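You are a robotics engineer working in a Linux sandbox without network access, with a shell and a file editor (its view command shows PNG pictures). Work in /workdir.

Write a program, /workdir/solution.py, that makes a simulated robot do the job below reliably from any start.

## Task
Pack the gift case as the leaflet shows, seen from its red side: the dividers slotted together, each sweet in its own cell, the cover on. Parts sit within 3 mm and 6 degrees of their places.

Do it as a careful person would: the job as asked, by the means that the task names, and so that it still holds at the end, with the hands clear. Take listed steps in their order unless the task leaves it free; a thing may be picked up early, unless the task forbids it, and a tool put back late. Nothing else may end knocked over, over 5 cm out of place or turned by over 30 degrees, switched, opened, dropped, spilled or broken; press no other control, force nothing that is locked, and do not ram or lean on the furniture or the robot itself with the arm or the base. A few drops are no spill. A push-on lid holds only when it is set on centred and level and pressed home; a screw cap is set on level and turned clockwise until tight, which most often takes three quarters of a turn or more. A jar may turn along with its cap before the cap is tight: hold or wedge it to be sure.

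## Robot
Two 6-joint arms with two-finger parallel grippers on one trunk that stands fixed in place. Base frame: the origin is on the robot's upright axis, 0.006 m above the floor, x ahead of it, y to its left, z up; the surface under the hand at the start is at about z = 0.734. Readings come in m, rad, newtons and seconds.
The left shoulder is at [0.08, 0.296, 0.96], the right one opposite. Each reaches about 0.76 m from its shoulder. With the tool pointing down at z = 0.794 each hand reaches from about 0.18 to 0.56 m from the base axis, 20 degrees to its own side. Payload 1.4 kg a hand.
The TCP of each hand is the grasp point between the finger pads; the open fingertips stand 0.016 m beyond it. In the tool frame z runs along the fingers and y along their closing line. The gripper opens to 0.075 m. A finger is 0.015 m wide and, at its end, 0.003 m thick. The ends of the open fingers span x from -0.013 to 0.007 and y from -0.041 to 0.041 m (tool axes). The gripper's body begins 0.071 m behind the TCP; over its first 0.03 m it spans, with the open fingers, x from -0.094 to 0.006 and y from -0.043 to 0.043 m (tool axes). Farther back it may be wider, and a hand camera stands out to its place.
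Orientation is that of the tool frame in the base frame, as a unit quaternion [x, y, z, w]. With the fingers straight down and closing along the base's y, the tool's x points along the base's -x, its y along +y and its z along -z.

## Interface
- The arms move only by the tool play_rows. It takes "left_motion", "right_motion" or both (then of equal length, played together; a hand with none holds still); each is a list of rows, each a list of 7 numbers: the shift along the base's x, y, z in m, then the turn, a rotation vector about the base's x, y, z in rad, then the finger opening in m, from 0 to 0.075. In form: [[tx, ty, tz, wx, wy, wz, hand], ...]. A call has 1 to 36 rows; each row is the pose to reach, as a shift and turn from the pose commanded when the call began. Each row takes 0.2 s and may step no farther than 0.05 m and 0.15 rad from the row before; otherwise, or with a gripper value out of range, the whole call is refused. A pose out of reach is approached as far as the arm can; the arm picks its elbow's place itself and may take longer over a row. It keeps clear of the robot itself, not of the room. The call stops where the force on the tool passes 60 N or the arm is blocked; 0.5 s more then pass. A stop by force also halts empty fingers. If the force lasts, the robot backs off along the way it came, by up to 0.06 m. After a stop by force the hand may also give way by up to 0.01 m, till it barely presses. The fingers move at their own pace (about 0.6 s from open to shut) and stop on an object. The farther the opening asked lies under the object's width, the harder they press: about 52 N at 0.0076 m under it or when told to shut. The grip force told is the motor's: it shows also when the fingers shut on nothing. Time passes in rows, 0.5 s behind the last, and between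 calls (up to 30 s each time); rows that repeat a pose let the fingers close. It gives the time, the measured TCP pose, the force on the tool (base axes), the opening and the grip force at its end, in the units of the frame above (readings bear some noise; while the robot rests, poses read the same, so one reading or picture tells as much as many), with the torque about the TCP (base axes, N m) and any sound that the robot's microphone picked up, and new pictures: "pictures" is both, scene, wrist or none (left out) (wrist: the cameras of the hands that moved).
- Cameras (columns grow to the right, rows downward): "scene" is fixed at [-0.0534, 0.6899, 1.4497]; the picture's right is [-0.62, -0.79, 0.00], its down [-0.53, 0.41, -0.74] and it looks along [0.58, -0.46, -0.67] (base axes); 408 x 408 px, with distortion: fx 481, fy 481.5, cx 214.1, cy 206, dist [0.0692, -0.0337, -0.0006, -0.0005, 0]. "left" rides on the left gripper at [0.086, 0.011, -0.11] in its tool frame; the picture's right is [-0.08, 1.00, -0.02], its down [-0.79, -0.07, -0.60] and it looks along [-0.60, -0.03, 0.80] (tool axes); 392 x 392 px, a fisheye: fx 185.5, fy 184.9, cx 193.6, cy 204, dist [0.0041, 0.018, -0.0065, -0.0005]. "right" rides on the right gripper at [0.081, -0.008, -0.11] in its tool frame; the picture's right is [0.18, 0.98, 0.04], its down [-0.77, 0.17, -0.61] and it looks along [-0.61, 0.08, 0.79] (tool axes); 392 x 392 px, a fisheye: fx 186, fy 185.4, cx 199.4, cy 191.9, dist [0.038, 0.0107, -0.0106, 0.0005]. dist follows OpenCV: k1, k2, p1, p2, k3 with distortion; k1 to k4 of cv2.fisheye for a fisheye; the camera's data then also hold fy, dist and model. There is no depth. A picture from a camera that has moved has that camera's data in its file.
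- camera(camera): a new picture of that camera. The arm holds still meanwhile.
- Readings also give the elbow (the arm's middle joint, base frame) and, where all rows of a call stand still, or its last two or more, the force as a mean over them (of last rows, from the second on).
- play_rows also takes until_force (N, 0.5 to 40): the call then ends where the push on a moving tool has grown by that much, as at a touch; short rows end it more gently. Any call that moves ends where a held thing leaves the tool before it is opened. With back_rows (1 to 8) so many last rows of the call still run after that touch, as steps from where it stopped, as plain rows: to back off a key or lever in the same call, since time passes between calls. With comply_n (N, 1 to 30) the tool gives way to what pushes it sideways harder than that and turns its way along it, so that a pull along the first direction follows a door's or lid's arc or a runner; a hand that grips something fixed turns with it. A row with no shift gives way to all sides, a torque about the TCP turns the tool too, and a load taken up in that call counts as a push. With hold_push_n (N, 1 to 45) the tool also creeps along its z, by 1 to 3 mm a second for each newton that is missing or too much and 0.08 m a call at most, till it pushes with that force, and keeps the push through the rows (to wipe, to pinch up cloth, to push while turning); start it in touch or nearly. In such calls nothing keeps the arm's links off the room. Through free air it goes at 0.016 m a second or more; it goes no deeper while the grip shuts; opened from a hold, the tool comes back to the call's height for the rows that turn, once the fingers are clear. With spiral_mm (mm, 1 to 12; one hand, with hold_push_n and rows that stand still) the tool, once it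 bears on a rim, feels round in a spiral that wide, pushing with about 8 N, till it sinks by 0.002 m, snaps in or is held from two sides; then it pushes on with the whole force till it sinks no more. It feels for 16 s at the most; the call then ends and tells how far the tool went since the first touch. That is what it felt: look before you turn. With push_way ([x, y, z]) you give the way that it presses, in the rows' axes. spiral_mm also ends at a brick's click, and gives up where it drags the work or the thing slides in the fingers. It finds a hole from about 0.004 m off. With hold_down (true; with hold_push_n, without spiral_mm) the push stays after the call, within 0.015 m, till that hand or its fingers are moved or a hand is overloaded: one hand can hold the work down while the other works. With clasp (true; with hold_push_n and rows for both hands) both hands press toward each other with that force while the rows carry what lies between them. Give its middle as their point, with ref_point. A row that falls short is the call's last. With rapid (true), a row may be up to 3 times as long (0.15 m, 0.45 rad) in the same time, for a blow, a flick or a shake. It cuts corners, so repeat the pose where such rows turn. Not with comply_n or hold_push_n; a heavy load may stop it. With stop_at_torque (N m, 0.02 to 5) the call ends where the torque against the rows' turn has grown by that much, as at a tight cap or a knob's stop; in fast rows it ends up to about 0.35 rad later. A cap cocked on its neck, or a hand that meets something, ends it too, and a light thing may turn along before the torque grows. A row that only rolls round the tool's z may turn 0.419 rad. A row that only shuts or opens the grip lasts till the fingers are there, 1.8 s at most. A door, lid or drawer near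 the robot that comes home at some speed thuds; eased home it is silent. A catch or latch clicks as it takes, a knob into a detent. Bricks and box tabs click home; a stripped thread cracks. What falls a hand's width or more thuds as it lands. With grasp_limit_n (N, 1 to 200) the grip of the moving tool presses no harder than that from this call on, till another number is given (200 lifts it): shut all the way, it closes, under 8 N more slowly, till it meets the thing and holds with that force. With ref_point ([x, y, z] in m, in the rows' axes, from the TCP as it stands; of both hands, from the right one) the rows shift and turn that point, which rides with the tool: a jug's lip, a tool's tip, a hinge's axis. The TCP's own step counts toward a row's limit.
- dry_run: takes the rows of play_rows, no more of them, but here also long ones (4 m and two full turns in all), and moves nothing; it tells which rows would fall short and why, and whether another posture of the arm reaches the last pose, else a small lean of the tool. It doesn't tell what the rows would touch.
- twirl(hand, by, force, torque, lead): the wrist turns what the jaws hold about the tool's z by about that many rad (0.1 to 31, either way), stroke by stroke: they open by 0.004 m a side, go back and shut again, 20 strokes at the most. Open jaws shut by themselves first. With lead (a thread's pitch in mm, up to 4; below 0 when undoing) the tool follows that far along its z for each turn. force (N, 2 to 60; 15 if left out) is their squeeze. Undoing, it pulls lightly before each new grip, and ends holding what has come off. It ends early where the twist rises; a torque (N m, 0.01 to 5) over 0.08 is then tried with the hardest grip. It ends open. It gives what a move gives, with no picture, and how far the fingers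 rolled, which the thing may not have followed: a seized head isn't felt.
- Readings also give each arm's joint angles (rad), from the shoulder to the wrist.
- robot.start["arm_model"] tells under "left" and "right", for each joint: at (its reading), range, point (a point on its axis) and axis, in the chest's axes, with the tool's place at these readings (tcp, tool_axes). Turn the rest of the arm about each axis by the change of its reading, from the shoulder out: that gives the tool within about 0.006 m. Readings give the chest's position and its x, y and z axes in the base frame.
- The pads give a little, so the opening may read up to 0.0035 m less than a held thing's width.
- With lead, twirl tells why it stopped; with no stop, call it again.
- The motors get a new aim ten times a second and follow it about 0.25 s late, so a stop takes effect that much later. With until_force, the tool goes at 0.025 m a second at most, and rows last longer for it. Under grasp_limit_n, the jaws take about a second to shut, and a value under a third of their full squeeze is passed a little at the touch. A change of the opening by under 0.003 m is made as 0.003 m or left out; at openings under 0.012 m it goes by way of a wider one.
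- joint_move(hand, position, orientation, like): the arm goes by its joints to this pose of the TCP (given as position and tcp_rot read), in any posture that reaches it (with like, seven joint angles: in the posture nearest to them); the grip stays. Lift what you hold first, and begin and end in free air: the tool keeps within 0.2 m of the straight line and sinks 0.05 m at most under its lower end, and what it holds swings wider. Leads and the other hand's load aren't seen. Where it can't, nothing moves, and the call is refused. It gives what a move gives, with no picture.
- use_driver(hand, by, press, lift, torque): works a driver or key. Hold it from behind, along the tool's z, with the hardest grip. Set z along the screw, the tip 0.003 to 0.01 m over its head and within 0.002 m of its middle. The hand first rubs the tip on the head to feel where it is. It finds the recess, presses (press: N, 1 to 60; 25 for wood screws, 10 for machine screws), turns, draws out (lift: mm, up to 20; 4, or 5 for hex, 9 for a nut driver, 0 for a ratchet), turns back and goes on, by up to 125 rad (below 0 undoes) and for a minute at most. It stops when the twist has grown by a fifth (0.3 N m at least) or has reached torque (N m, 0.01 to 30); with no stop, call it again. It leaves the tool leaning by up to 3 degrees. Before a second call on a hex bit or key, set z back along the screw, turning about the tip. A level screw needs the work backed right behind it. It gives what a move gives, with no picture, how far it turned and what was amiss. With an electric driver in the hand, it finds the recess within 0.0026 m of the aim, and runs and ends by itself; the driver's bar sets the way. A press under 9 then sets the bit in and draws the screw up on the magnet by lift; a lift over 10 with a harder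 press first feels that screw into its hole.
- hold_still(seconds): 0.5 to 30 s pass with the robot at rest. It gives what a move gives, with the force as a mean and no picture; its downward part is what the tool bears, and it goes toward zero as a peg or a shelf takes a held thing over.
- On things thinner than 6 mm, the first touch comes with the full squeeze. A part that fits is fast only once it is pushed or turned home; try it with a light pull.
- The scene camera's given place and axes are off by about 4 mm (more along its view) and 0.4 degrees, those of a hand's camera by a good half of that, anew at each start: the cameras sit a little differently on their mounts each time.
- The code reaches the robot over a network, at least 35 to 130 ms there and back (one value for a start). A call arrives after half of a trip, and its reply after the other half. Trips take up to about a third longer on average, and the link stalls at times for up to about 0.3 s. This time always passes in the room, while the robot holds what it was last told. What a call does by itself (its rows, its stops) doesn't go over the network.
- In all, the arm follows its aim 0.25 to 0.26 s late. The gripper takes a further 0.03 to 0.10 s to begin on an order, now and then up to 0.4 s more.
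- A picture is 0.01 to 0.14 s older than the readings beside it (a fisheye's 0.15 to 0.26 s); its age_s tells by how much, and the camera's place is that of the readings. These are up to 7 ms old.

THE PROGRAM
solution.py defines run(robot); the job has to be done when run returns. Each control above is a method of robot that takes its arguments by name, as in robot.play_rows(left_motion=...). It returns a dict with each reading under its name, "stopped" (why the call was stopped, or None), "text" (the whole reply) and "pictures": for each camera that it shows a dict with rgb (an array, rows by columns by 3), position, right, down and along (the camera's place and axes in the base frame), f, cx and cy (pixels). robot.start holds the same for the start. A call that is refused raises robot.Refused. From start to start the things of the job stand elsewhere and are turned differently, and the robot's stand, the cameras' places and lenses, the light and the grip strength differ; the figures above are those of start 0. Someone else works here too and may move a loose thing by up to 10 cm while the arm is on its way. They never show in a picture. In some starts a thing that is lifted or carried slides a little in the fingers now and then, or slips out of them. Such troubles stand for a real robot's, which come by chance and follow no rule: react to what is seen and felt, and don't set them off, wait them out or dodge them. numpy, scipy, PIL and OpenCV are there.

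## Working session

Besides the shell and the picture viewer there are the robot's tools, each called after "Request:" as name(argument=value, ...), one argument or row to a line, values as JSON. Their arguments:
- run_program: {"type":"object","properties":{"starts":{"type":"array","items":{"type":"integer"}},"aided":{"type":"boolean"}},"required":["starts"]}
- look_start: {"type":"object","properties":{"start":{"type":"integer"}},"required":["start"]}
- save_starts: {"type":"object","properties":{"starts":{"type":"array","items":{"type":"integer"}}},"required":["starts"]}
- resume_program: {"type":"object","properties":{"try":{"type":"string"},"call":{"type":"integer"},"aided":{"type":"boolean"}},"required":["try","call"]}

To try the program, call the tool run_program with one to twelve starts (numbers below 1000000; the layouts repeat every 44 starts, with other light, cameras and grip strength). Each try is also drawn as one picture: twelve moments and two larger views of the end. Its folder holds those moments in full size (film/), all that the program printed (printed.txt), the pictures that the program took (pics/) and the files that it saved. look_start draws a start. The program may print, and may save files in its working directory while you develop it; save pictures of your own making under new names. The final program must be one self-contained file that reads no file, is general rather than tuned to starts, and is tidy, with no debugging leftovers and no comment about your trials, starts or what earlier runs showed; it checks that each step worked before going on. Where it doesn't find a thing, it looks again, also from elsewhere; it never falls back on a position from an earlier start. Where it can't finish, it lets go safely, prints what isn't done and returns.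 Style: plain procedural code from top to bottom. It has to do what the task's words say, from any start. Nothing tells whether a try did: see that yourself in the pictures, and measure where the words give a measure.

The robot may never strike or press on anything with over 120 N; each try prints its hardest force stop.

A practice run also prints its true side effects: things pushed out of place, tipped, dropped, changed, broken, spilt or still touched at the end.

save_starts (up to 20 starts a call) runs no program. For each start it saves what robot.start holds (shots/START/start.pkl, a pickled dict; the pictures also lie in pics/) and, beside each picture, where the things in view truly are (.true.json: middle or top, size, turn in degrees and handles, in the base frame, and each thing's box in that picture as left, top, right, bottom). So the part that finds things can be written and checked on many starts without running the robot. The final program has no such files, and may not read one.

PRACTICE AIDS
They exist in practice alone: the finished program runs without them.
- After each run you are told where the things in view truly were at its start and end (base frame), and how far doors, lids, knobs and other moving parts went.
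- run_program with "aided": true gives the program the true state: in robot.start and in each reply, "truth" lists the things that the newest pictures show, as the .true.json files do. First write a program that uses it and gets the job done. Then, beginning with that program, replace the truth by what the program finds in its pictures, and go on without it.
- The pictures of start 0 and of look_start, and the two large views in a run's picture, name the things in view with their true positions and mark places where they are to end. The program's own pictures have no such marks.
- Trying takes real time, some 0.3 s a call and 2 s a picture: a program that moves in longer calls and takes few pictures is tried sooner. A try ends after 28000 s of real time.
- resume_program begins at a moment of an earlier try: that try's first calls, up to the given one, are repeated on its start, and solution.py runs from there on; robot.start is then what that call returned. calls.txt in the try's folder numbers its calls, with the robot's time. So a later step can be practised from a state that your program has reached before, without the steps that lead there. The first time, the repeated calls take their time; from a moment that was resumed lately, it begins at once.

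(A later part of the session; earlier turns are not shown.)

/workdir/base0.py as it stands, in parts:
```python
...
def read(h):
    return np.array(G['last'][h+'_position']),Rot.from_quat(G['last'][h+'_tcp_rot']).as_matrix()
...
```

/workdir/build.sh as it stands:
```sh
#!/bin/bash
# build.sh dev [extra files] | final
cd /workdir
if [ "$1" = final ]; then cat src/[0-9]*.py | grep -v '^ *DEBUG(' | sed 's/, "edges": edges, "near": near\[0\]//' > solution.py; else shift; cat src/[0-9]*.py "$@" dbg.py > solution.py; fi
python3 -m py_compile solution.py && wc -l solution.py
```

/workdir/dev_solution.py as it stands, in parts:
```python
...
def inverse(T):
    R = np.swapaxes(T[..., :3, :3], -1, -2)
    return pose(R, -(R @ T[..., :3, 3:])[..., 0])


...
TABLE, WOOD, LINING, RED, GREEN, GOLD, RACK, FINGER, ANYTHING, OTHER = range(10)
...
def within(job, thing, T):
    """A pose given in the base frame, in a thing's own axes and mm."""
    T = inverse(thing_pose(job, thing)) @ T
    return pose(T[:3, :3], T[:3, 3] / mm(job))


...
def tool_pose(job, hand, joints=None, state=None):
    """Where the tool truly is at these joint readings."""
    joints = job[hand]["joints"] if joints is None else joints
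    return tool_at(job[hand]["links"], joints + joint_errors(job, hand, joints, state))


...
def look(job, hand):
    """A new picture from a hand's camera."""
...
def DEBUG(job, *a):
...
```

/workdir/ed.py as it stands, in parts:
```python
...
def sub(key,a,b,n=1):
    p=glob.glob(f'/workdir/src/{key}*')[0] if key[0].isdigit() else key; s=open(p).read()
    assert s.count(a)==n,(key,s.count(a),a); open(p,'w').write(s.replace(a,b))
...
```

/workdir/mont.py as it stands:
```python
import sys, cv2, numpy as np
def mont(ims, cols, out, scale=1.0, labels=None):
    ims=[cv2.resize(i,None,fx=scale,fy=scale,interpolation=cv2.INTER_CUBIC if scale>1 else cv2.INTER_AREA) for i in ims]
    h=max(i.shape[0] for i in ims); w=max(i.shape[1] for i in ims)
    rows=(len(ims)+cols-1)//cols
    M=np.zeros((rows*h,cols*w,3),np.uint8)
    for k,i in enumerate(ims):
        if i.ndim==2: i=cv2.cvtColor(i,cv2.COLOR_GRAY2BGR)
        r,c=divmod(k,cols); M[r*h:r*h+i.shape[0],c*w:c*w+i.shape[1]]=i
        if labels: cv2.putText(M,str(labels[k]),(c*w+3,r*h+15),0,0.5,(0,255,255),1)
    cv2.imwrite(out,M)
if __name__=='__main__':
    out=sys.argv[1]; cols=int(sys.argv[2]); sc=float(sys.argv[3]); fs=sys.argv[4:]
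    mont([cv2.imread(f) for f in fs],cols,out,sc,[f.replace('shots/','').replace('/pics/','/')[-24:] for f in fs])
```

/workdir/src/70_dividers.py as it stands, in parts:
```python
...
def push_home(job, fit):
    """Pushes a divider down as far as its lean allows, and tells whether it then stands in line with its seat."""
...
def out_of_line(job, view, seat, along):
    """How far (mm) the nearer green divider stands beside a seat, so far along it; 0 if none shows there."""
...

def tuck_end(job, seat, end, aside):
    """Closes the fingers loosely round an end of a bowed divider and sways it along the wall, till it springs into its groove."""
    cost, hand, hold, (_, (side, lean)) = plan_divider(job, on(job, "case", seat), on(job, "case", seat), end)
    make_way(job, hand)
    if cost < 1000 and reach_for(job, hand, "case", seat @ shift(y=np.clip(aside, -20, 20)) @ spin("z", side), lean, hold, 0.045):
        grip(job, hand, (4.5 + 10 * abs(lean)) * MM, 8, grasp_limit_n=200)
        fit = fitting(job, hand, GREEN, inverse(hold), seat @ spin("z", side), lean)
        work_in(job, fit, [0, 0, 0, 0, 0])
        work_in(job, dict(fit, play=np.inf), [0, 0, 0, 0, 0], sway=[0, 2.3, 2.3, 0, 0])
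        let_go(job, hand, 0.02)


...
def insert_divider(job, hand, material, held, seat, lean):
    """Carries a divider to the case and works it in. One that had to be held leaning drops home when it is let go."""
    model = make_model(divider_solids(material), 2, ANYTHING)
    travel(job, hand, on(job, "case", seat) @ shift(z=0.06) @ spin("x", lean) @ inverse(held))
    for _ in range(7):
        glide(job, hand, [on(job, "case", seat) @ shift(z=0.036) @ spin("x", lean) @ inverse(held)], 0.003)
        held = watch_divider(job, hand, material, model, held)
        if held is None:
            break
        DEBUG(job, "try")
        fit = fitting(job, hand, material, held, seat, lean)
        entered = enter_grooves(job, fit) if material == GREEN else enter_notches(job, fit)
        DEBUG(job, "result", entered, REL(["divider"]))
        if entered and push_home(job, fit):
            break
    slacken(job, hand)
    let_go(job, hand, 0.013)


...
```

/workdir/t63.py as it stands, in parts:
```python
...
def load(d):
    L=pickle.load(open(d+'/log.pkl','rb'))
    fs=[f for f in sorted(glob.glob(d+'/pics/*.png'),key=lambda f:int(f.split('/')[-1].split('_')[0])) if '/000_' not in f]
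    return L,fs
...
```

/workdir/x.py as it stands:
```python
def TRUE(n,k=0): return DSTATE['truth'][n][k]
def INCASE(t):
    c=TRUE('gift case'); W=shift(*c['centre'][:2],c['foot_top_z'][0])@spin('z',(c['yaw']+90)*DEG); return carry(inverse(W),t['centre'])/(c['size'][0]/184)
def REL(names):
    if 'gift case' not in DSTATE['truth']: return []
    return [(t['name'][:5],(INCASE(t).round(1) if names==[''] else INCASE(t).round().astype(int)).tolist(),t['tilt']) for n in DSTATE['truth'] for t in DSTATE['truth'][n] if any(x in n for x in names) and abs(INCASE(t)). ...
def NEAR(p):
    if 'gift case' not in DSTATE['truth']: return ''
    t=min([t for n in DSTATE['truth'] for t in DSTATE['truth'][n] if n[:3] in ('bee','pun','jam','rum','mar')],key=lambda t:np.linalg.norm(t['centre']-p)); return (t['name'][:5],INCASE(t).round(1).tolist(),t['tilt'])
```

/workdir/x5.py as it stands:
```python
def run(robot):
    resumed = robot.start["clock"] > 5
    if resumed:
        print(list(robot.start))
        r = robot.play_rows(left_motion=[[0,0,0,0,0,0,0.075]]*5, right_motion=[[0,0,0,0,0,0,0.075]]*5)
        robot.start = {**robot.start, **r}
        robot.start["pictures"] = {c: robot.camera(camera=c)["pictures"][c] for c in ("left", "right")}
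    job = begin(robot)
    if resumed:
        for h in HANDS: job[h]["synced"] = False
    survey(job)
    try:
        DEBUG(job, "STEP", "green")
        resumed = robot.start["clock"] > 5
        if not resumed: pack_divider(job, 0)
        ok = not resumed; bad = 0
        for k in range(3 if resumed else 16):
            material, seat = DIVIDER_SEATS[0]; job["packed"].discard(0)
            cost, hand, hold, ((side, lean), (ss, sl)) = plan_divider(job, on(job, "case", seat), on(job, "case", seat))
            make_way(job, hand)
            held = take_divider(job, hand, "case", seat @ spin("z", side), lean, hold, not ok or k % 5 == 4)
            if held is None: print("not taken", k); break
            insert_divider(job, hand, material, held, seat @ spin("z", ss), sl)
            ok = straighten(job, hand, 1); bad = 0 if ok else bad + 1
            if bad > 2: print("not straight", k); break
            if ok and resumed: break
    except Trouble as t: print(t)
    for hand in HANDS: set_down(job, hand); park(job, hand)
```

View /workdir/v/a.png

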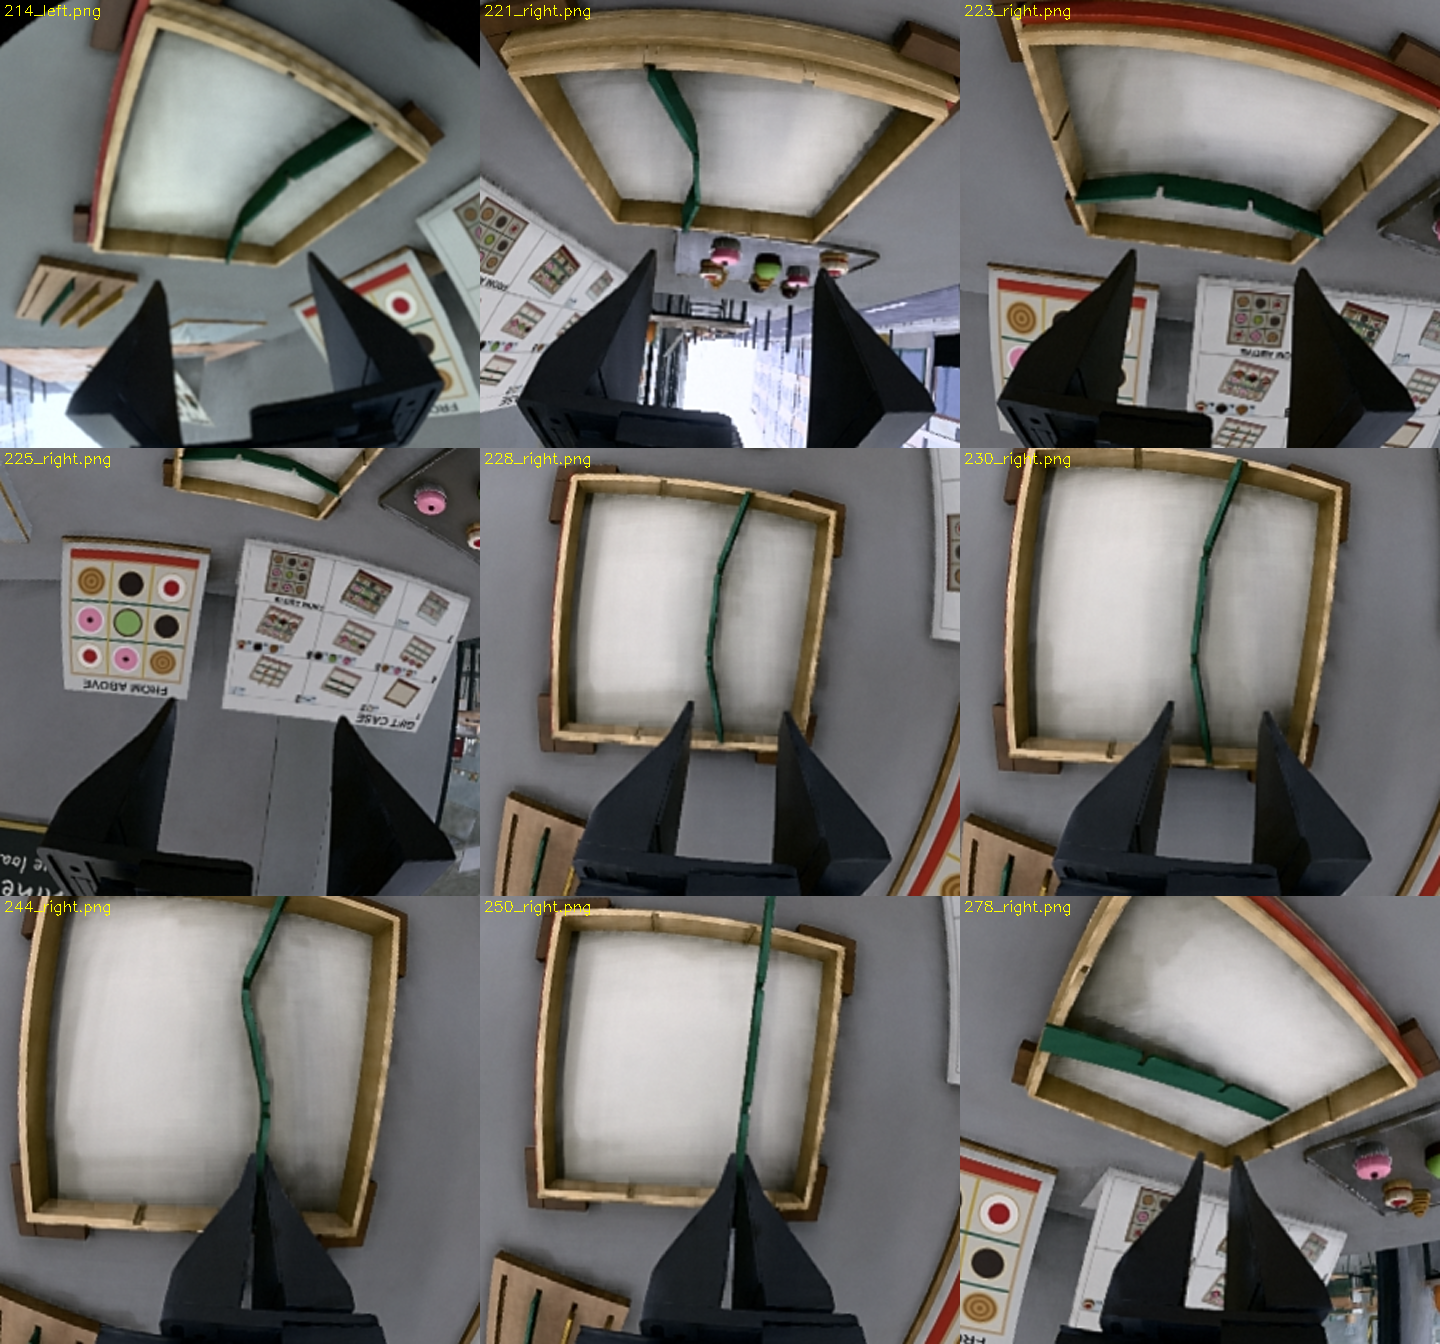

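```bash
cd /workdir && cat src/20_models.py | sed -n 1,143p; grep -n "FINGERTIP" src/*.py | head
```

```text
# ---------------------------------------------------------------- shapes of the parts (mm, at size 1)

TABLE, WOOD, LINING, RED, GREEN, GOLD, RACK, FINGER, ANYTHING, OTHER = range(10)
BEEHIVE, PUNCH, JAM, RUM, MARZIPAN, BISCUIT, SEAL, BAND, CUP, CLUTTER = range(10, 20)

# Looks of each material against the table (see looks_of): on level faces, on upright faces, and how much they vary.
MATERIALS = np.array([[[0.04, -0.06, -0.3], [0.04, -0.06, -0.3], [0.08, 0.14, 0.9]],
                      [[0.18, -0.28, 0.05], [0.26, -0.5, -0.65], [0.1, 0.22, 0.3]],
                      [[0.05, -0.08, 0.0], [0.05, -0.08, 0.0], [0.07, 0.11, 0.3]],
                      [[1.0, -0.2, -0.9], [1.1, -0.3, -1.4], [0.45, 0.35, 0.3]],
                      [[-0.6, -0.28, -0.7], [-0.6, -0.45, -1.5], [0.4, 0.35, 0.3]],
                      [[0.2, -1.0, -0.1], [0.3, -1.5, -1.1], [0.15, 0.6, 0.3]],
                      [[0.27, -0.4, -0.2], [0.35, -0.6, -0.9], [0.16, 0.35, 0.3]],
                      [[0.0, 0.0, -1.0], [0.0, 0.0, -1.0], [0.3, 0.3, 0.3]],
                      [[0.08, -0.15, 0.0], [0.08, -0.15, 0.0], [0.22, 0.3, 0.7]],
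                      [[0.0, 0.0, 0.0], [0.0, 0.0, 0.0], [9, 9, 9]],
                      [[0.37, -0.85, -0.4], [0.37, -0.85, -0.4], [0.27, 1.0, 0.35]],
                      [[0.53, 0.27, 0.1], [0.53, 0.27, 0.1], [0.42, 0.5, 0.45]],
                      [[1.6, 0.3, -0.95], [1.6, 0.3, -0.95], [0.6, 0.5, 0.35]],
                      [[0.37, -0.4, -1.3], [0.37, -0.4, -1.3], [0.32, 0.75, 0.3]],
                      [[-0.22, -0.55, -0.1], [-0.22, -0.55, -0.1], [0.25, 0.7, 0.45]],
                      [[0.08, -0.12, 0.3], [0.08, -0.12, 0.3], [0.2, 0.2, 0.3]],
                      [[0.17, -1.2, -0.65], [0.17, -1.2, -0.65], [0.1, 0.6, 0.3]],
                      [[0.13, -0.6, -0.2], [0.13, -0.6, -0.2], [0.12, 0.5, 0.5]],
                      [[0.2, -0.3, -0.5], [0.2, -0.3, -0.5], [1.1, 1.1, 1.1]],
                      [[0.0, -0.3, -0.5], [0.0, -0.3, -0.5], [1.1, 1.1, 1.1]]])

CASE_INNER, CASE_OUTER, CASE_FLOOR, CASE_STEP, CASE_TOP = 82.9, 92.0, 5.8, 18.3, 27.1
CELL = 56.2
DIVIDER_LENGTH = {GREEN: 169.5, GOLD: 164.0, OTHER: 176.0}
DIVIDER_HEIGHT, DIVIDER_THICKNESS, NOTCH = 20.2, 3.0, 4.0
DIVIDER_SEATS = [(GREEN, shift(CELL / 2, 0, CASE_FLOOR) @ spin("z", np.pi / 2)),
                 (GREEN, shift(-CELL / 2, 0, CASE_FLOOR) @ spin("z", np.pi / 2)),
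                 (GOLD, shift(0, CELL / 2, CASE_FLOOR)), (GOLD, shift(0, -CELL / 2, CASE_FLOOR))]
TRAY_FLOOR, SWEET_RADIUS, SWEET_HEIGHT = 4.0, 17.9, 30.0
COVER_PLATE, COVER_TOP, KNOB, COVER_SEAT = 27.0, 47.5, 12.8, 19.2
RACK_SIZE, RACK_SLOTS, RACK_SEAT = (112.5, 201.0, 12.0), (-45.2, -15.1, 15.1, 45.2), 6.0
FINGERTIP = 16 * MM


def box(x, y, z):
    return np.array([[a, b, c] for a in x for b in y for c in z], float)


def lathe(profile, sides=16):
    """Corners of the round solid with this profile of radii and heights."""
    angles = np.arange(sides) * 2 * np.pi / sides
    return np.array([[r * np.cos(a), r * np.sin(a), z] for r, z in profile for a in angles])


def make_model(solids, spacing=4.0, around=TABLE):
    """Bounding planes and edge points of convex solids, each given as its corners and its material."""
    planes, points, tangents = [], [], []
    for corners, material in solids:
        sides = np.unique(ConvexHull(corners).equations.round(5), axis=0)
        planes.append(sides * [1, 1, 1, MM])
        touches = (np.abs(corners @ sides[:, :3].T + sides[:, 3]) < 0.01).astype(int)
        for i, j in zip(*np.nonzero(np.triu(touches @ touches.T >= 2, 1))):
            edge = corners[j] - corners[i]
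            count = int(np.linalg.norm(edge) / spacing) + 1 if material not in (ANYTHING, OTHER, CLUTTER) else 0
            points.append(corners[i] + (np.arange(count)[:, None] + 0.5) / max(count, 1) * edge)
            tangents.append(np.tile(unit(edge), (count, 1)))
    most = max(map(len, planes))
    points, first = np.unique(np.concatenate(points).round(3), axis=0, return_index=True)
    return {"planes": np.array([np.resize(p, (most, 4)) for p in planes]),
            "materials": np.array([material for _, material in solids]), "around": around,
            "points": points * MM, "tangents": np.concatenate(tangents)[first]}


def placed(solids, T):
    """The solids moved by a pose whose shift is in mm."""
    return [(carry(T, corners), material) for corners, material in solids]


def mitred_walls(profile, materials):
    wall = np.array([[-r, s * r, z] for r, z in profile for s in (1, -1)], float)
    return [(carry(spin("z", k * np.pi / 2), wall), material) for k, material in enumerate(materials)]


def case_solids():
    """The case and the corner blocks that hold it: the origin is on the table, x points away from the red side."""
    rim = [(CASE_INNER, 3), (CASE_INNER, CASE_TOP), (86.6, CASE_TOP), (88, 25.1), (88, 3)]
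    step = [(r, z) for r in (88, CASE_OUTER) for z in (CASE_FLOOR, CASE_STEP)]
    foot = [(r, z) for r in (88, CASE_OUTER) for z in (0, CASE_FLOOR)]
    solids = mitred_walls(rim, [WOOD] * 4) + mitred_walls(step, [RED] + [WOOD] * 3) + mitred_walls(foot, [WOOD] * 4)
    solids.append((box((-CASE_INNER, CASE_INNER), (-CASE_INNER, CASE_INNER), (0, CASE_FLOOR)), LINING))
    block = [(box((64, 106), (92, 106), (0, 10)), OTHER), (box((92, 106), (64, 106), (0, 10)), OTHER)]
    return solids + [solid for k in range(4) for solid in placed(block, spin("z", k * np.pi / 2))]


def divider_solids(material):
    """A divider along x, its origin in the middle of its lower edge; green is notched above, gold below."""
    end, half, thick = DIVIDER_LENGTH[material] / 2, DIVIDER_HEIGHT / 2, (-DIVIDER_THICKNESS / 2, DIVIDER_THICKNESS / 2)
    whole, notched = ((0, half), (half, 2 * half)) if material == GREEN else ((half, 2 * half), (0, half))
    near, far = (CELL - NOTCH) / 2, (CELL + NOTCH) / 2
    pieces = [box(x, thick, notched) for x in ((-end, -far), (-near, near), (far, end))]
    return [(corners, material) for corners in pieces + [box((-end, end), thick, whole)]]


def slot_pose(slot):
    return shift(RACK_SLOTS[slot], 0, RACK_SEAT) @ spin("z", np.pi / 2)


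def rack_solids():
    x, y, z = RACK_SIZE
    return [(box((-x / 2, x / 2), (-y / 2, y / 2), (0, z)), RACK)]


def sweet_solids(kind):
    """The part of a sweet that tells its kind, and its cup or base."""
    arc = np.radians([-25, 0, 20, 40, 60, 80])
    parts = {BEEHIVE: [([(17.8, 0.8), (17.5, 5.9), (15.6, 12.9), (11.8, 20.9), (7, 26.9), (3.5, 30)], BEEHIVE)],
             PUNCH: [([(15.6, 10), (15.6, 22.4), (14.1, 23.9)], PUNCH), ([(14.8, 0), (16.8, 11)], CUP)],
             JAM: [([(9.15, 15), (9.15, 21.5)], JAM), ([(17.05, 10.2), (17.05, 13)], JAM),
                   ([(16.2, 0), (17, 3), (17, 18.45), (15.95, 21.45)], CUP)],
             RUM: [(zip(13.6 * np.cos(arc), 14.8 + 14.3 * np.sin(arc)), RUM), ([(15, 0), (17.05, 13.8)], CUP)],
             MARZIPAN: [(zip(16.3 * np.cos(arc), 14.5 + 15.4 * np.sin(arc)), MARZIPAN), ([(15, 0), (17.9, 11.3)], CUP)]}[kind]
    return [(lathe(profile), material) for profile, material in parts]


def cover_solids():
    """All that shows of the clear cover is the gold seal on its knob, and from outside the gold band round its top."""
    band = [(r, z) for r in (91.5, 92.1) for z in (COVER_PLATE - 6, COVER_PLATE + 0.05)]
    body, seal = box((-91.5, 91.5), (-91.5, 91.5), (0, COVER_PLATE)), lathe([(KNOB, COVER_TOP - 3), (KNOB, COVER_TOP)], 24)
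    return mitred_walls(band, [BAND] * 4) + [(body, ANYTHING), (seal, SEAL)]


def fingertip_solids(opening):
    """The ends of both fingers in tool axes; the opening is in mm."""
    tip = np.r_[box((6, -4.4), (0, 2.65), [15]), box((6, -30), (0, 7.5), [-12])] + [0, opening / 2, 0]
    return [(tip * [1, s, 1], FINGER) for s in (1, -1)] + [(box((-40, 7), (-50, 50), (-14, -11.5)), OTHER)]


def hand_solids(opening):
    """Corners of the fingers and the gripper's body in tool axes (m)."""
    tip = [[6, 0, 16], [6, 3, 16], [-7, 0, 16], [-7, 3, 16]]
    waist = [[6, 1.5, -15], [6, 8, -15], [-36, 1.5, -15], [-36, 8, -15]]
    root = [[6, 4, -69], [6, 24, -49], [6, 24, -69], [-60, 3, -39], [-60, 18, -39], [-60, 4, -69], [-60, 24, -69]]
    finger = [np.array(tip + waist), np.array(waist + root), box((-95, -60), (4, 24), (-69, -48))]
    solids = [(part * MM + [0, opening / 2, 0]) * [1, s, 1] for part in finger for s in (1, -1)]
    return solids + [box((-95, 6), (-50, 50), (-90, -63)) * MM, box((-75, -14), (-33, 33), (-190, -90)) * MM]


src/20_models.py:38:FINGERTIP = 16 * MM
src/70_dividers.py:10:    hold = shift(offset, 0, DIVIDER_HEIGHT * mm(job) - 9 * MM) @ pointing(0, pitch) @ shift(z=-FINGERTIP)
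src/80_sweets.py:26:    return shift(z=12.5 * mm(job) + 2 * MM) @ pointing(0, pitch) @ shift(z=2 * MM - FINGERTIP)
src/85_cover.py:4:    return shift(z=(COVER_TOP - 5) * mm(job)) @ pointing(0, pitch) @ shift(z=8 * MM - FINGERTIP)
```

```bash
cd /workdir && cat ed.py && cp -r src bak/src_071 && PYTHONPATH=. python3 - <<'E'
from ed import *
sub('70','''def tuck_end(job, seat, end, aside):''','''def is_kinked(job, fit):
    """Whether the green divider in the hand has buckled, as it does when its far end stands against the wall."""
    view, away = look(job, fit["hand"]), -np.sign(inverse(fit["held"])[0, 3])
    plane = within(job, "case", tool_pose(job, fit["hand"]) @ fit["held"])
    near, far, end = (out_of_line(job, view, plane, away * along) for along in (-22, 28, 78))
    DEBUG(job, "kink", np.array([near, far, end]), far - (near + end) / 2)
    return False


def tuck_end(job, seat, end, aside):''')
sub('70','''        if entered and push_home(job, fit):
''','''        if entered and push_home(job, fit) and not (material == GREEN and is_kinked(job, fit)):
''')
s=open('x5.py').read()
s=s.replace("not ok or k % 5 == 4","not ok").replace("else 16","else 14")
open('x5.py','w').write(s)
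E
./build.sh dev x.py x5.py
```

```text
import glob
def sub(key,a,b,n=1):
    p=glob.glob(f'/workdir/src/{key}*')[0] if key[0].isdigit() else key; s=open(p).read()
    assert s.count(a)==n,(key,s.count(a),a); open(p,'w').write(s.replace(a,b))
def fn(key,name,new):
    "replace a whole top-level function"
    import re
    p=glob.glob(f'/workdir/src/{key}*')[0]; s=open(p).read()
    m=re.search(r'^def '+name+r'\(.*?(?=\n\n\n|\n*\Z)',s,re.S|re.M); assert m,name
    s=s[:m.start()]+new.strip('\n')+s[m.end():]; open(p,'w').write(re.sub(r'\n{4,}','\n\n\n',s))
2060 solution.py
```

Request:
run_program(
  starts=[458,256,315,239],
  aided=true,
)

```text
start 458: the program ran to its end; ended at 1643 s after 687 calls; force stops 0; side effects: none; picture: runs/072_start458/film.png
truly, at the start (base frame, m): green divider middle [0.43, -0.235, 0.745], turned -114.0 degrees; gold divider middle [0.481, -0.258, 0.745], turned -114.0 degrees; green divider middle [0.456, -0.246, 0.745], turned -114.0 degrees; gold divider middle [0.507, -0.269, 0.745], turned -114.0 degrees; beehive sweet middle [0.616, 0.28, 0.749], turned 79.0 degrees; punch cake middle [0.599, 0.144, 0.747], turned 120.0 degrees; jam biscuit middle [0.62, 0.234, 0.745], turned 127.0 degrees; rum ball middle [0.503, 0.319, 0.748], turned 11.0 degrees; marzipan dome middle [0.552, 0.187, 0.748], turned 53.0 degrees; punch cake middle [0.508, 0.228, 0.747], turned 63.0 degrees; jam biscuit middle [0.483, 0.155, 0.745], turned -121.0 degrees; rum ball middle [0.553, 0.291, 0.748], turned -125.0 degrees; beehive sweet middle [0.549, 0.246, 0.749], turned 157.0 degrees; clear cover middle [0.695, -0.411, 0.752], turned 76.0 degrees; divider rack middle [0.468, -0.252, 0.736], turned -114.0 degrees
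truly, at the end (base frame, m): green divider middle [0.623, -0.025, 0.744], turned 86.0 degrees; gold divider middle [0.482, -0.258, 0.745], turned -114.0 degrees; green divider middle [0.456, -0.246, 0.745], turned -114.0 degrees; gold divider middle [0.507, -0.269, 0.745], turned -114.0 degrees; beehive sweet middle [0.616, 0.28, 0.749], turned 79.0 degrees; punch cake middle [0.599, 0.144, 0.747], turned 120.0 degrees; jam biscuit middle [0.62, 0.234, 0.745], turned 127.0 degrees; rum ball middle [0.503, 0.319, 0.748], turned 11.0 degrees; marzipan dome middle [0.552, 0.187, 0.748], turned 53.0 degrees; punch cake middle [0.508, 0.228, 0.747], turned 63.0 degrees; jam biscuit middle [0.483, 0.155, 0.745], turned -121.0 degrees; rum ball middle [0.553, 0.291, 0.748], turned -125.0 degrees; beehive sweet middle [0.549, 0.246, 0.749], turned 157.0 degrees; clear cover middle [0.695, -0.411, 0.752], turned 76.0 degrees; divider rack middle [0.469, -0.252, 0.736], turned -114.0 degrees

start 256: the program ran to its end; ended at 642 s after 283 calls; force stops 0; side effects: sweet long is still touched; picture: runs/072_start256/film.png
truly, at the start (base frame, m): green divider middle [0.414, -0.208, 0.752], turned -93.0 degrees; gold divider middle [0.472, -0.212, 0.752], turned -93.0 degrees; green divider middle [0.443, -0.21, 0.752], turned -93.0 degrees; gold divider middle [0.501, -0.213, 0.752], turned -93.0 degrees; beehive sweet middle [0.532, 0.439, 0.755], turned 33.0 degrees; punch cake middle [0.64, 0.411, 0.753], turned -130.0 degrees; jam biscuit middle [0.471, 0.44, 0.751], turned 179.0 degrees; rum ball middle [0.636, 0.33, 0.754], turned 112.0 degrees; marzipan dome middle [0.454, 0.296, 0.754], turned -180.0 degrees; punch cake middle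 [0.559, 0.256, 0.753], turned -107.0 degrees; jam biscuit middle [0.458, 0.362, 0.751], turned -166.0 degrees; rum ball middle [0.615, 0.247, 0.754], turned -63.0 degrees; beehive sweet middle [0.547, 0.334, 0.755], turned 171.0 degrees; clear cover middle [0.653, -0.279, 0.759], turned -76.0 degrees; divider rack middle [0.457, -0.211, 0.742], turned -93.0 degrees; gift case middle [0.598, 0.049, 0.749], turned -94.0 degrees
truly, at the end (base frame, m): green divider middle [0.285, 0.475, 0.949], turned -153.0 degrees; gold divider middle [0.472, -0.211, 0.752], turned -93.0 degrees; green divider middle [0.443, -0.21, 0.752], turned -93.0 degrees; gold divider middle [0.501, -0.213, 0.752], turned -93.0 degrees; beehive sweet middle [0.532, 0.439, 0.755], turned 33.0 degrees; punch cake middle [0.64, 0.411, 0.753], turned -130.0 degrees; jam biscuit middle [0.471, 0.44, 0.751], turned 179.0 degrees; rum ball middle [0.636, 0.33, 0.754], turned 112.0 degrees; marzipan dome middle [0.454, 0.296, 0.754], turned -180.0 degrees; punch cake middle [0.559, 0.256, 0.753], turned -107.0 degrees; jam biscuit middle [0.458, 0.362, 0.751], turned -166.0 degrees; rum ball middle [0.615, 0.247, 0.754], turned -63.0 degrees; beehive sweet middle [0.547, 0.334, 0.755], turned 171.0 degrees; clear cover middle [0.653, -0.279, 0.759], turned -76.0 degrees; divider rack middle [0.457, -0.211, 0.742], turned -93.0 degrees; sweets tray middle [0.547, 0.345, 0.74], turned -92.0 degrees
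not taken 1

start 315: the program ran to its end; ended at 1516 s after 710 calls; force stops 0; side effects: none; picture: runs/072_start315/film.png
truly, at the start (base frame, m): green divider middle [0.435, -0.165, 0.751], turned -74.0 degrees; gold divider middle [0.496, -0.147, 0.751], turned -74.0 degrees; green divider middle [0.465, -0.156, 0.751], turned -74.0 degrees; gold divider middle [0.527, -0.138, 0.751], turned -74.0 degrees; beehive sweet middle [0.589, 0.484, 0.754], turned 118.0 degrees; punch cake middle [0.565, 0.293, 0.753], turned 136.0 degrees; jam biscuit middle [0.485, 0.36, 0.75], turned -79.0 degrees; rum ball middle [0.609, 0.339, 0.754], turned -34.0 degrees; marzipan dome middle [0.52, 0.496, 0.753], turned -108.0 degrees; punch cake middle [0.47, 0.451, 0.753], turned 14.0 degrees; jam biscuit middle [0.44, 0.407, 0.75], turned 146.0 degrees; rum ball middle [0.637, 0.391, 0.754], turned -64.0 degrees; beehive sweet middle [0.543, 0.386, 0.754], turned 44.0 degrees; clear cover middle [0.75, -0.217, 0.759], turned -78.0 degrees; divider rack middle [0.481, -0.152, 0.741], turned -74.0 degrees; sweets tray middle [0.543, 0.402, 0.738], turned -129.0 degrees
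truly, at the end (base frame, m): green divider middle [0.612, 0.099, 0.75], turned -87.0 degrees; gold divider middle [0.498, -0.148, 0.751], turned -74.0 degrees; green divider middle [0.466, -0.157, 0.751], turned -74.0 degrees; gold divider middle [0.529, -0.139, 0.751], turned -74.0 degrees; beehive sweet middle [0.589, 0.484, 0.754], turned 118.0 degrees; punch cake middle [0.565, 0.293, 0.753], turned 136.0 degrees; jam biscuit middle [0.485, 0.36, 0.75], turned -79.0 degrees; rum ball middle [0.609, 0.339, 0.754], turned -34.0 degrees; marzipan dome middle [0.52, 0.496, 0.753], turned -108.0 degrees; punch cake middle [0.47, 0.451, 0.753], turned 14.0 degrees; jam biscuit middle [0.44, 0.407, 0.75], turned 146.0 degrees; rum ball middle [0.637, 0.391, 0.754], turned -64.0 degrees; beehive sweet middle [0.543, 0.386, 0.754], turned 44.0 degrees; clear cover middle [0.75, -0.217, 0.759], turned -78.0 degrees; sweets tray middle [0.543, 0.402, 0.738], turned -129.0 degrees

start 239: the program ran to its end; ended at 987 s after 471 calls; force stops 0; side effects: none; picture: runs/072_start239/film.png
truly, at the start (base frame, m): green divider middle [0.343, -0.287, 0.766], turned -119.0 degrees; gold divider middle [0.398, -0.318, 0.766], turned -119.0 degrees; green divider middle [0.371, -0.302, 0.766], turned -119.0 degrees; gold divider middle [0.426, -0.333, 0.766], turned -119.0 degrees; beehive sweet middle [0.542, 0.154, 0.769], turned -74.0 degrees; punch cake middle [0.57, 0.261, 0.767], turned 129.0 degrees; jam biscuit middle [0.419, 0.327, 0.765], turned 53.0 degrees; rum ball middle [0.554, 0.307, 0.768], turned 139.0 degrees; marzipan dome middle [0.475, 0.25, 0.768], turned 39.0 degrees; punch cake middle [0.412, 0.259, 0.767],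 turned 23.0 degrees; jam biscuit middle [0.443, 0.162, 0.765], turned 113.0 degrees; rum ball middle [0.491, 0.338, 0.768], turned -111.0 degrees; beehive sweet middle [0.492, 0.151, 0.769], turned 38.0 degrees; clear cover middle [0.637, -0.335, 0.774], turned -118.0 degrees; divider rack middle [0.385, -0.31, 0.755], turned -119.0 degrees; gift case middle [0.516, -0.046, 0.763], turned -86.0 degrees
truly, at the end (base frame, m): green divider middle [0.544, -0.044, 0.765], turned 94.0 degrees; gold divider middle [0.398, -0.318, 0.766], turned -119.0 degrees; green divider middle [0.371, -0.302, 0.766], turned -119.0 degrees; gold divider middle [0.426, -0.333, 0.766], turned -119.0 degrees; beehive sweet middle [0.542, 0.154, 0.769], turned -74.0 degrees; punch cake middle [0.57, 0.261, 0.767], turned 129.0 degrees; jam biscuit middle [0.419, 0.327, 0.765], turned 53.0 degrees; rum ball middle [0.554, 0.307, 0.768], turned 139.0 degrees; marzipan dome middle [0.475, 0.25, 0.768], turned 39.0 degrees; punch cake middle [0.412, 0.259, 0.767], turned 23.0 degrees; jam biscuit middle [0.443, 0.162, 0.765], turned 113.0 degrees; rum ball middle [0.491, 0.338, 0.768], turned -111.0 degrees; beehive sweet middle [0.492, 0.151, 0.769], turned 38.0 degrees; clear cover middle [0.637, -0.335, 0.774], turned -118.0 degrees; divider rack middle [0.384, -0.31, 0.755], turned -119.0 degrees; sweets tray middle [0.494, 0.244, 0.753], turned -91.0 degrees
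```

```bash
cd /workdir && for s in 458 256 315 239; do echo == $s; grep -E "\] (kink|ends|press)" runs/072_start$s/dbg.txt | cut -c1-100; done; tail -42 runs/072_start256/dbg.txt | cut -c1-170
```

```text
== 458
[64] kink [ 0.07 -0.29 -0.51] -0.06466
[69] ends [0.13 0.26 0.11] [('green', [28, -1, 15], 0)]
[192] kink [ -0.05   1.15 -12.7 ] 7.527
[197] ends [14.47 27.48  4.31] [('green', [16, 1, 30], 2)]
[221] ends [ 9.86 10.79  5.67] [('green', [20, 1, 25], 4)]
[239] ends [0.11 0.29 0.34] [('green', [28, -1, 15], 0)]
[298] kink [ 0.18 -0.09 -0.21] -0.07969
[303] ends [0.81 0.09 0.58] [('green', [27, -1, 15], 0)]
[341] kink [0.31 0.44 0.99] -0.2077
[346] ends [0.33 0.56 0.18] [('green', [28, -1, 15], 0)]
[374] kink [0.3  0.12 0.02] -0.04409
[379] ends [0.31 0.01 0.47] [('green', [28, -1, 15], 0)]
[407] kink [0.28 0.29 0.38] -0.04275
[412] ends [1.08 0.03 0.53] [('green', [27, -1, 15], 0)]
[437] kink [0.25 0.22 0.44] -0.128
[442] ends [0.48 0.16 0.21] [('green', [28, -1, 15], 1)]
[466] kink [0.28 0.37 0.76] -0.1528
[471] ends [0.67 0.37 0.47] [('green', [28, -1, 15], 0)]
[498] kink [0.29 0.27 0.49] -0.1168
[503] ends [0.22 0.09 0.13] [('green', [28, -1, 15], 0)]
[526] kink [0.29 0.31 0.72] -0.1882
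[531] ends [0.2  0.71 0.44] [('green', [28, -1, 15], 0)]
[561] kink [0.25 0.4  0.87] -0.162
[566] ends [1.26 0.28 0.78] [('green', [27, -1, 15], 0)]
[591] kink [0.31 0.45 0.74] -0.07604
[596] ends [0.11 0.96 0.34] [('green', [28, -1, 15], 0)]
[622] kink [0.26 0.24 1.02] -0.4056
[627] ends [0.55 0.67 0.27] [('green', [28, -1, 15], 0)]
[651] kink [0.26 0.39 0.71] -0.0965
[656] ends [0.28 0.37 0.11] [('green', [28, -1, 15], 0)]
[681] kink [ 0.26 -0.08 -0.08] -0.1709
[686] ends [0.21 0.34 0.19] [('green', [28, -1, 15], 0)]
== 256
[81] kink [0.26 0.52 0.29] 0.2461
[87] ends [0.44 0.35 0.21] [('green', [28, -1, 16], 0)]
[188] kink [-1.12 -9.94 -8.29] -5.232
[194] ends [11.31 20.91  0.02] [('green', [20, 1, 35], 13)]
[213] ends [14.04  0.19  0.  ] [('green', [14, 4, 18], 90)]
[235] ends [14.25  2.76 18.56] [('green', [13, 3, 18], 90)]
[254] ends [14.63  1.28 19.14] [('green', [13, 2, 18], 90)]
[267] ends [0 0 0] [('green', [52, -21, 76], 77)]
== 315
[59] kink [-1.32  0.    0.  ] 0.6618
[64] ends [ 2.26  4.76 24.1 ] [('green', [14, 0, 19], 5)]
[78] ends [15.61  5.29  1.75] [('green', [36, 0, 16], 6)]
[95] ends [13.35  9.26  5.  ] [('green', [33, -2, 18], 2)]
[109] ends [0.71 0.71 0.31] [('green', [28, 1, 15], 0)]
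[137] kink [-0.74 -0.84 -0.5 ] -0.2173
[142] ends [0.44 0.12 0.76] [('green', [28, 0, 15], 0)]
[172] kink [ 1.48 11.28  6.3 ] 7.385
[177] ends [18.38 10.03 11.54] [('green', [34, 1, 22], 3)]
[194] ends [1.21 0.56 0.08] [('green', [28, -1, 15], 0)]
[217] kink [ 0.49 -0.11 -0.76] 0.03321
[222] ends [0.11 0.07 0.17] [('green', [28, -1, 15], 0)]
[247] kink [ 1.1   7.48 -0.1 ] 6.981
[252] ends [16.3   9.93 11.41] [('green', [31, -2, 24], 3)]
[271] ends [20.39 13.64 12.78] [('green', [34, -2, 23], 3)]
[289] ends [0.43 0.17 1.02] [('green', [27, 0, 15], 0)]
[309] kink [0.67 1.36 1.89] 0.08208
[314] ends [0.16 0.2  0.78] [('green', [28, 0, 15], 0)]
[339] kink [0.58 1.08 1.31] 0.1399
[344] ends [0.07 0.35 0.39] [('green', [28, 0, 15], 0)]
[369] kink [ 0.52  0.32 -0.06] 0.09268
[374] ends [0.93 0.14 0.29] [('green', [27, 0, 15], 0)]
[399] kink [1.23 8.74 2.89] 6.68
[404] ends [16.44  8.57 11.87] [('green', [30, -2, 25], 3)]
[422] ends [ 3.28 11.46  0.52] [('green', [32, -1, 16], 2)]
[436] ends [0.89 0.71 0.14] [('green', [27, 0, 15], 0)]
[465] kink [ 0.63 -0.14 -1.47] 0.2856
[470] ends [0.72 0.2  0.24] [('green', [28, 0, 15], 0)]
[495] kink [1.32 8.22 0.91] 7.108
[500] ends [17.18 10.83 11.69] [('green', [31, -2, 25], 3)]
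[517] ends [ 6.31 22.38  7.71] [('green', [32, -1, 25], 4)]
[535] ends [0.07 0.5  0.77] [('green', [28, 1, 15], 0)]
[561] kink [ 1.35 10.05  3.94] 7.409
[566] ends [16.85  9.03  9.3 ] [('green', [33, 1, 22], 3)]
[585] ends [0.83 0.13 0.  ] [('green', [27, 0, 15], 0)]
[613] kink [ 0.49  0.47 -0.1 ] 0.2788
[618] ends [0.28 0.11 0.27] [('green', [28, -1, 15], 0)]
[642] kink [ 1.19  7.6  -0.23] 7.117
[647] ends [15.18  7.33 10.5 ] [('green', [31, -1, 23], 3)]
[665] ends [14.92  7.65  9.6 ] [('green', [31, -2, 23], 3)]
[678] ends [0.83 0.45 0.13] [('green', [27, 0, 15], 0)]
[704] kink [ 0.69  0.57 -0.08] 0.2596
[709] ends [0.05 0.38 0.3 ] [('green', [28, -1, 15], 0)]
== 239
[58] kink [-0.48  0.02  0.  ] 0.257
[63] ends [0.72 0.09 0.46] [('green', [27, -1, 15], 0)]
[91] kink [-0.6   0.07 -0.3 ] 0.5254
[96] ends [0.35 0.79 0.74] [('green', [28, 0, 15], 0)]
[121] kink [-0.57 -0.4  -1.11] 0.4362
[126] ends [0.22 0.06 0.85] [('green', [28, 1, 15], 0)]
[148] kink [-0.5  -0.04  0.  ] 0.2143
[153] ends [0.02 0.33 0.17] [('green', [28, 0, 15], 0)]
[175] kink [-0.53  0.01  0.  ] 0.2793
[180] ends [0.05 0.28 0.19] [('green', [28, -1, 15], 0)]
[202] kink [-0.63 -0.55 -1.23] 0.3762
[207] ends [0.92 0.23 0.26] [('green', [27, 0, 15], 0)]
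[231] kink [-0.44  0.87  0.  ] 1.091
[236] ends [0.31 0.15 0.23] [('green', [28, -1, 15], 0)]
[260] kink [-0.5  -0.16  0.  ] 0.09006
[265] ends [0.03 0.32 0.04] [('green', [28, -1, 15], 0)]
[287] kink [-0.48 -0.03  0.  ] 0.2085
[292] ends [0.6  0.36 0.17] [('green', [27, -1, 15], 0)]
[313] kink [-0.52 -0.11  0.  ] 0.1527
[318] ends [0.19 0.73 0.01] [('green', [28, -1, 15], 0)]
[343] kink [-0.52 -0.24  0.  ] 0.02171
[348] ends [0.21 0.32 0.17] [('green', [28, 0, 15], 0)]
[372] kink [-0.54 -0.16  0.  ] 0.1062
[377] ends [0.11 0.35 0.01] [('green', [28, -1, 15], 0)]
[406] kink [-0.48 -0.09  0.  ] 0.147
[411] ends [0.22 0.16 0.01] [('green', [28, -1, 15], 0)]
[436] kink [-0.58 -0.66  0.  ] -0.3746
[441] ends [0.32 0.63 0.02] [('green', [28, 0, 15], 0)]
[465] kink [-0.68 -0.65 -1.66] 0.5152
[470] ends [0.83 0.21 0.39] [('green', [27, 0, 15], 0)]
[249] now [0 0 0 0 0] [0.  2.3 2.3 0.  0. ] 0 [-1.6  -0.7  -0.95  0.66  1.69]
[250]   mv r grip<let_go [613.5 -10.9 768.7] lag [0.2 2.1 1.2] [  2 -16  34 -28  -6   1] F [2.2, 0.6, -0.7] w 0.02 0.1 
[251]   mv r glide<rise [611.2 -11.8 812.7] lag [-2.1  0.4 -6.5] [  2 -16  56 -36  -1   1] F [1.6, 0.2, -0.7] w 0.02 0.1 
[252]   mv r travel<park [ 253.1 -448.2  998.9] lag [ 2.7  0.6 -0.9] [ 3  8 -5 -2 -7  6] F [0.6, -1.0, 0.5] w 0.02 0.1 
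[253]   mv l travel<look_at [602.3  43.3 822.6] lag [1.6 0.4 5.4] [ -3  -3 -14  13  -4  -1] F [-0.1, 0.4, 1.2] w 0.02 0.1 
[254]   fit case 0.86 398 [-0.99  0.25 -1.14 -0.07  0.66 -0.54]
[254] ends [14.63  1.28 19.14] [('green', [13, 2, 18], 90)]
[254] plan left 41.45 [-61.31   0.    23.61   0.   145.01   0.  ] [180.  13. 180.  13.]
[255]   mv l travel<reach_for [617.9 102.4 825.6] lag [ 0.3 -1.2  1.2] [ 4 -1 -3  1  7  1] F [8.8, -1.0, -0.8] w 0.0451 0 
[256]   fit case 0.84 495 [-0.91 -0.34 -0.52  0.23  0.32 -0.22]
[257]   mv l glide<reach_for [621.  104.  791.1] lag [ 1.9 -1.6  6.2] [  3   2 -29  22   3  -1] F [-0.4, 0.3, 0.6] w 0.0451 0 
[258]   fit case 0.8 425 [-0.24 -0.58 -0.7   0.08  0.34 -0.14]
[259]   mv l glide<reach_for [620.1 104.7 767.7] lag [ 0.5 -1.3  2.9] [ 3 -1 -9  8  3  0] F [-3.9, 0.3, 1.1] w 0.0451 0.1 
[260]   mv l steer<reach_for [618.5 105.1 763.9] lag [-0.4 -1.3  1.3] [ 4 -3  0  3  5  1] F [0.9, 0.1, -0.2] w 0.0451 0.1 
[261]   mv l grip<tuck_end [617.7 105.3 763.3] lag [-1.2 -1.1  0.5] [ 4 -3  1  5  7  0] F [2.0, -0.4, 0.0] w 0.0189 59.2 
[262]   mv l work_in<tuck_end [624.9 103.4 768.2] lag [ 0.4 -1.7  3.5] [ 3 -4 -5  5  0  2] F [-2.7, 0.9, -0.5] w 0.0189 59.9 
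[262] now [0 0 0 0 0] [0 0 0 0 0] 0 [-1.72 -0.62 -0.38  3.32  3.04]
[263]   mv l work_in<tuck_end [624.5 105.9 763.5] lag [ 0.1  1.4 -1.5] [-1  0  5 -4  5 -3] F [2.1, 0.2, 0.0] w 0.0189 58.9 
[263] now [0 0 0 0 0] [0.  2.3 2.3 0.  0. ] 0 [ 0.79  0.11  0.29 -1.29 -1.83]
[264]   mv l grip<let_go [624.1 105.8 763.3] lag [-0.4  0.9 -1.7] [-1  3 -1  2  0 -2] F [1.1, -0.6, 0.2] w 0.02 1.1 
[265]   mv l glide<rise [626.7 105.1 816.4] lag [ 3.2 -0.4  3.4] [  0   6 -22   5   3   0] F [0.0, -1.6, 0.3] w 0.02 0.8 
[266]   mv l travel<look_at [594.5  46.2 829.5] lag [ 0.4  1.3 -2.2] [ -3  14 -20  14  -4  -3] F [-0.5, 0.6, -0.8] w 0.02 0.3 
[267]   fit case 0.9 434 [-1.73 -0.94  0.36 -0.14  0.56 -0.02]
[267] ends [0 0 0] [('green', [52, -21, 76], 77)]
[267] plan right 38.15 [  57.64    0.     25.55   -0.   -160.01   -0.  ] [180.  12. 180.  12.]
[268]   mv l travel<park [253.  449.7 999.1] lag [ 2.7  1.4 -1. ] [ 2  8 -5 -6 -1 -3] F [0.7, -0.1, 1.0] w 0.02 1.1 
[269]   mv r travel<reach_for [616.5 -18.7 827.7] lag [ 1.4 -2.2  1.2] [ -4  -1  -1  -1   0 -11] F [-0.8, 0.8, -1.4] w 0.02 0.1 
[270]   fit case 0.87 396 [-1.35  1.33 -0.51  0.06  0.2   0.69]
[271]   mv r glide<reach_for [613.6 -14.4 790.6] lag [ 0.6 -2.   3.3] [ -3 -25  38 -18   2   2] F [-7.4, -2.9, 2.1] w 0.02 0 
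[272]   fit case 0.91 364 [-0.06  0.27 -2.67  0.05  0.4   0.21]
[273]   mv r glide<reach_for [617.6 -13.2 770.8] lag [ 2.6 -0.3  4.6] [ -2   5 -25  12   0   0] F [-0.7, -0.1, 0.3] w 0.02 0 
[274]   mv r steer<reach_for [617.  -12.7 769.6] lag [5.2 0.  6.3] [ -3 -19  24 -32  -2   0] F [2.3, 0.5, 2.4] w 0.02 0 
[275]   mv r steer<reach_for [615.9 -11.  770.9] lag [ 5.8  1.8 10.4] [ -1 -13  -5 -12  -2  -2] F [5.5, 1.6, 1.2] w 0.02 0 
[276]   mv r steer<reach_for [614.9 -11.2 769.4] lag [ 6.6  2.1 12.2] [ -1 -20   4 -19  -3  -2] F [-3.3, -1.1, 1.3] w 0.02 0 
[277]   mv r steer<reach_for [614.9 -10.9 769.5] lag [ 7.2  2.4 14.9] [ -2 -12 -20  -4  -7  -5] F [-1.4, 0.1, 2.0] w 0.02 0 
[278]   mv r steer<reach_for [615.3 -10.6 769.1] lag [ 8.1  4.4 16.6] [ -1 -20  -8 -17 -12   0] F [2.2, 0.3, 3.4] w 0.02 0 
[279]   mv r grip<seize [613.2 -11.2 766.9] lag [ 6.3  3.7 14.3] [ -1 -24   8 -21 -13   1] F [0.0, 0.4, 0.6] w 0 45.9 
[280]   mv r slacken<take_divider [613.2 -10.9 767.3] lag [1.7 0.7 3.2] [ -1 -19  33 -28  -5   0] F [0.4, 0.0, 1.6] w 0 45.3 
[281]   mv r grip<let_go [614.4 -10.8 770. ] lag [2.7 0.8 6. ] [ -2 -20  25 -23  -7   0] F [-1.4, -0.9, 0.2] w 0.02 0.1 
[282]   mv r glide<rise [614.2 -11.5 816.8] lag [-0.9  0.2 -2.7] [  1  15 -21  13   0  -1] F [0.2, -0.3, -0.4] w 0.02 0 
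[283]   mv r travel<park [ 253.5 -450.3  998.8] lag [ 3.1 -1.1 -0.6] [ -1  11 -10  -2  -6   1] F [0.8, -0.7, 0.3] w 0.02 0.2 
[283] cpu 19.99
```

```bash
cd /workdir && cat > t74.py <<'E'
import sys,glob,pickle,cv2,numpy as np
from mont import mont
ims=[];labs=[]
for spec in sys.argv[1:]:
    run,calls=spec.split(':'); d=glob.glob('runs/'+run+'*')[0]
    log=pickle.load(open(d+'/log.pkl','rb')); pics=[p for p in sorted(glob.glob(d+'/pics/*.png'),key=lambda p:int(p.split('/')[-1].split('_')[0])) if not p.split('/')[-1].startswith('000')]
    assert len(pics)==len(log),(len(pics),len(log))
    for c in calls.split(','):
        i=[k for k,l in enumerate(log) if l['call']==int(c)][0]
        ims.append(cv2.imread(pics[i])[0:220,110:290]); labs.append(run[-3:]+':'+c)
mont(ims,5,'v/a.png',1.7,labs)
E
python3 t74.py 072_start315:59,172,247,309 072_start239:58,231 072_start256:188 072_start458:192,298,591; grep -n "" runs/072_start315/dbg.txt | sed -n '/\[4[89]\] try/,/\[59\] kink/p' | grep -v " mv " | cut -c1-170
```

```text
67:[49] try
69:[50] now [-5.    0.    0.   25.49 37.49] [0 0 0 0 0] 0 [-7.37  0.86 -0.1  25.3  35.86]
74:[54] now [-4.97 -3.09 -2.72  9.31 23.32]
76:[55] now [ 0.    0.    0.   15.29 27.49] [0.  1.8 0.6 0.  0. ] 0 [ 5.54 -0.91  0.61 16.32 26.66]
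78:[56]   off [ 0.5   0.    0.   15.29 19.49] [0.  0.  1.8 0.  0. ] 0 [ 7.54 -6.89 -4.87 11.9  14.6 ]
80:[57] now [ 0.5   0.    0.   15.29 19.49] [0.  0.  1.8 0.  0. ] 0.3526 [ 6.16  1.1   2.32 16.51 18.38]
81:[57] result True [('green', [12, -2, 31], 5)]
83:[58] now [ 0.   0.   0.  12.2 12.2] [0. 0. 0. 0. 0.] 0.3526 [ 0.9  -1.63 -1.35  2.1   4.39]
84:[59] kink [-1.32  0.    0.  ] 0.6618
```

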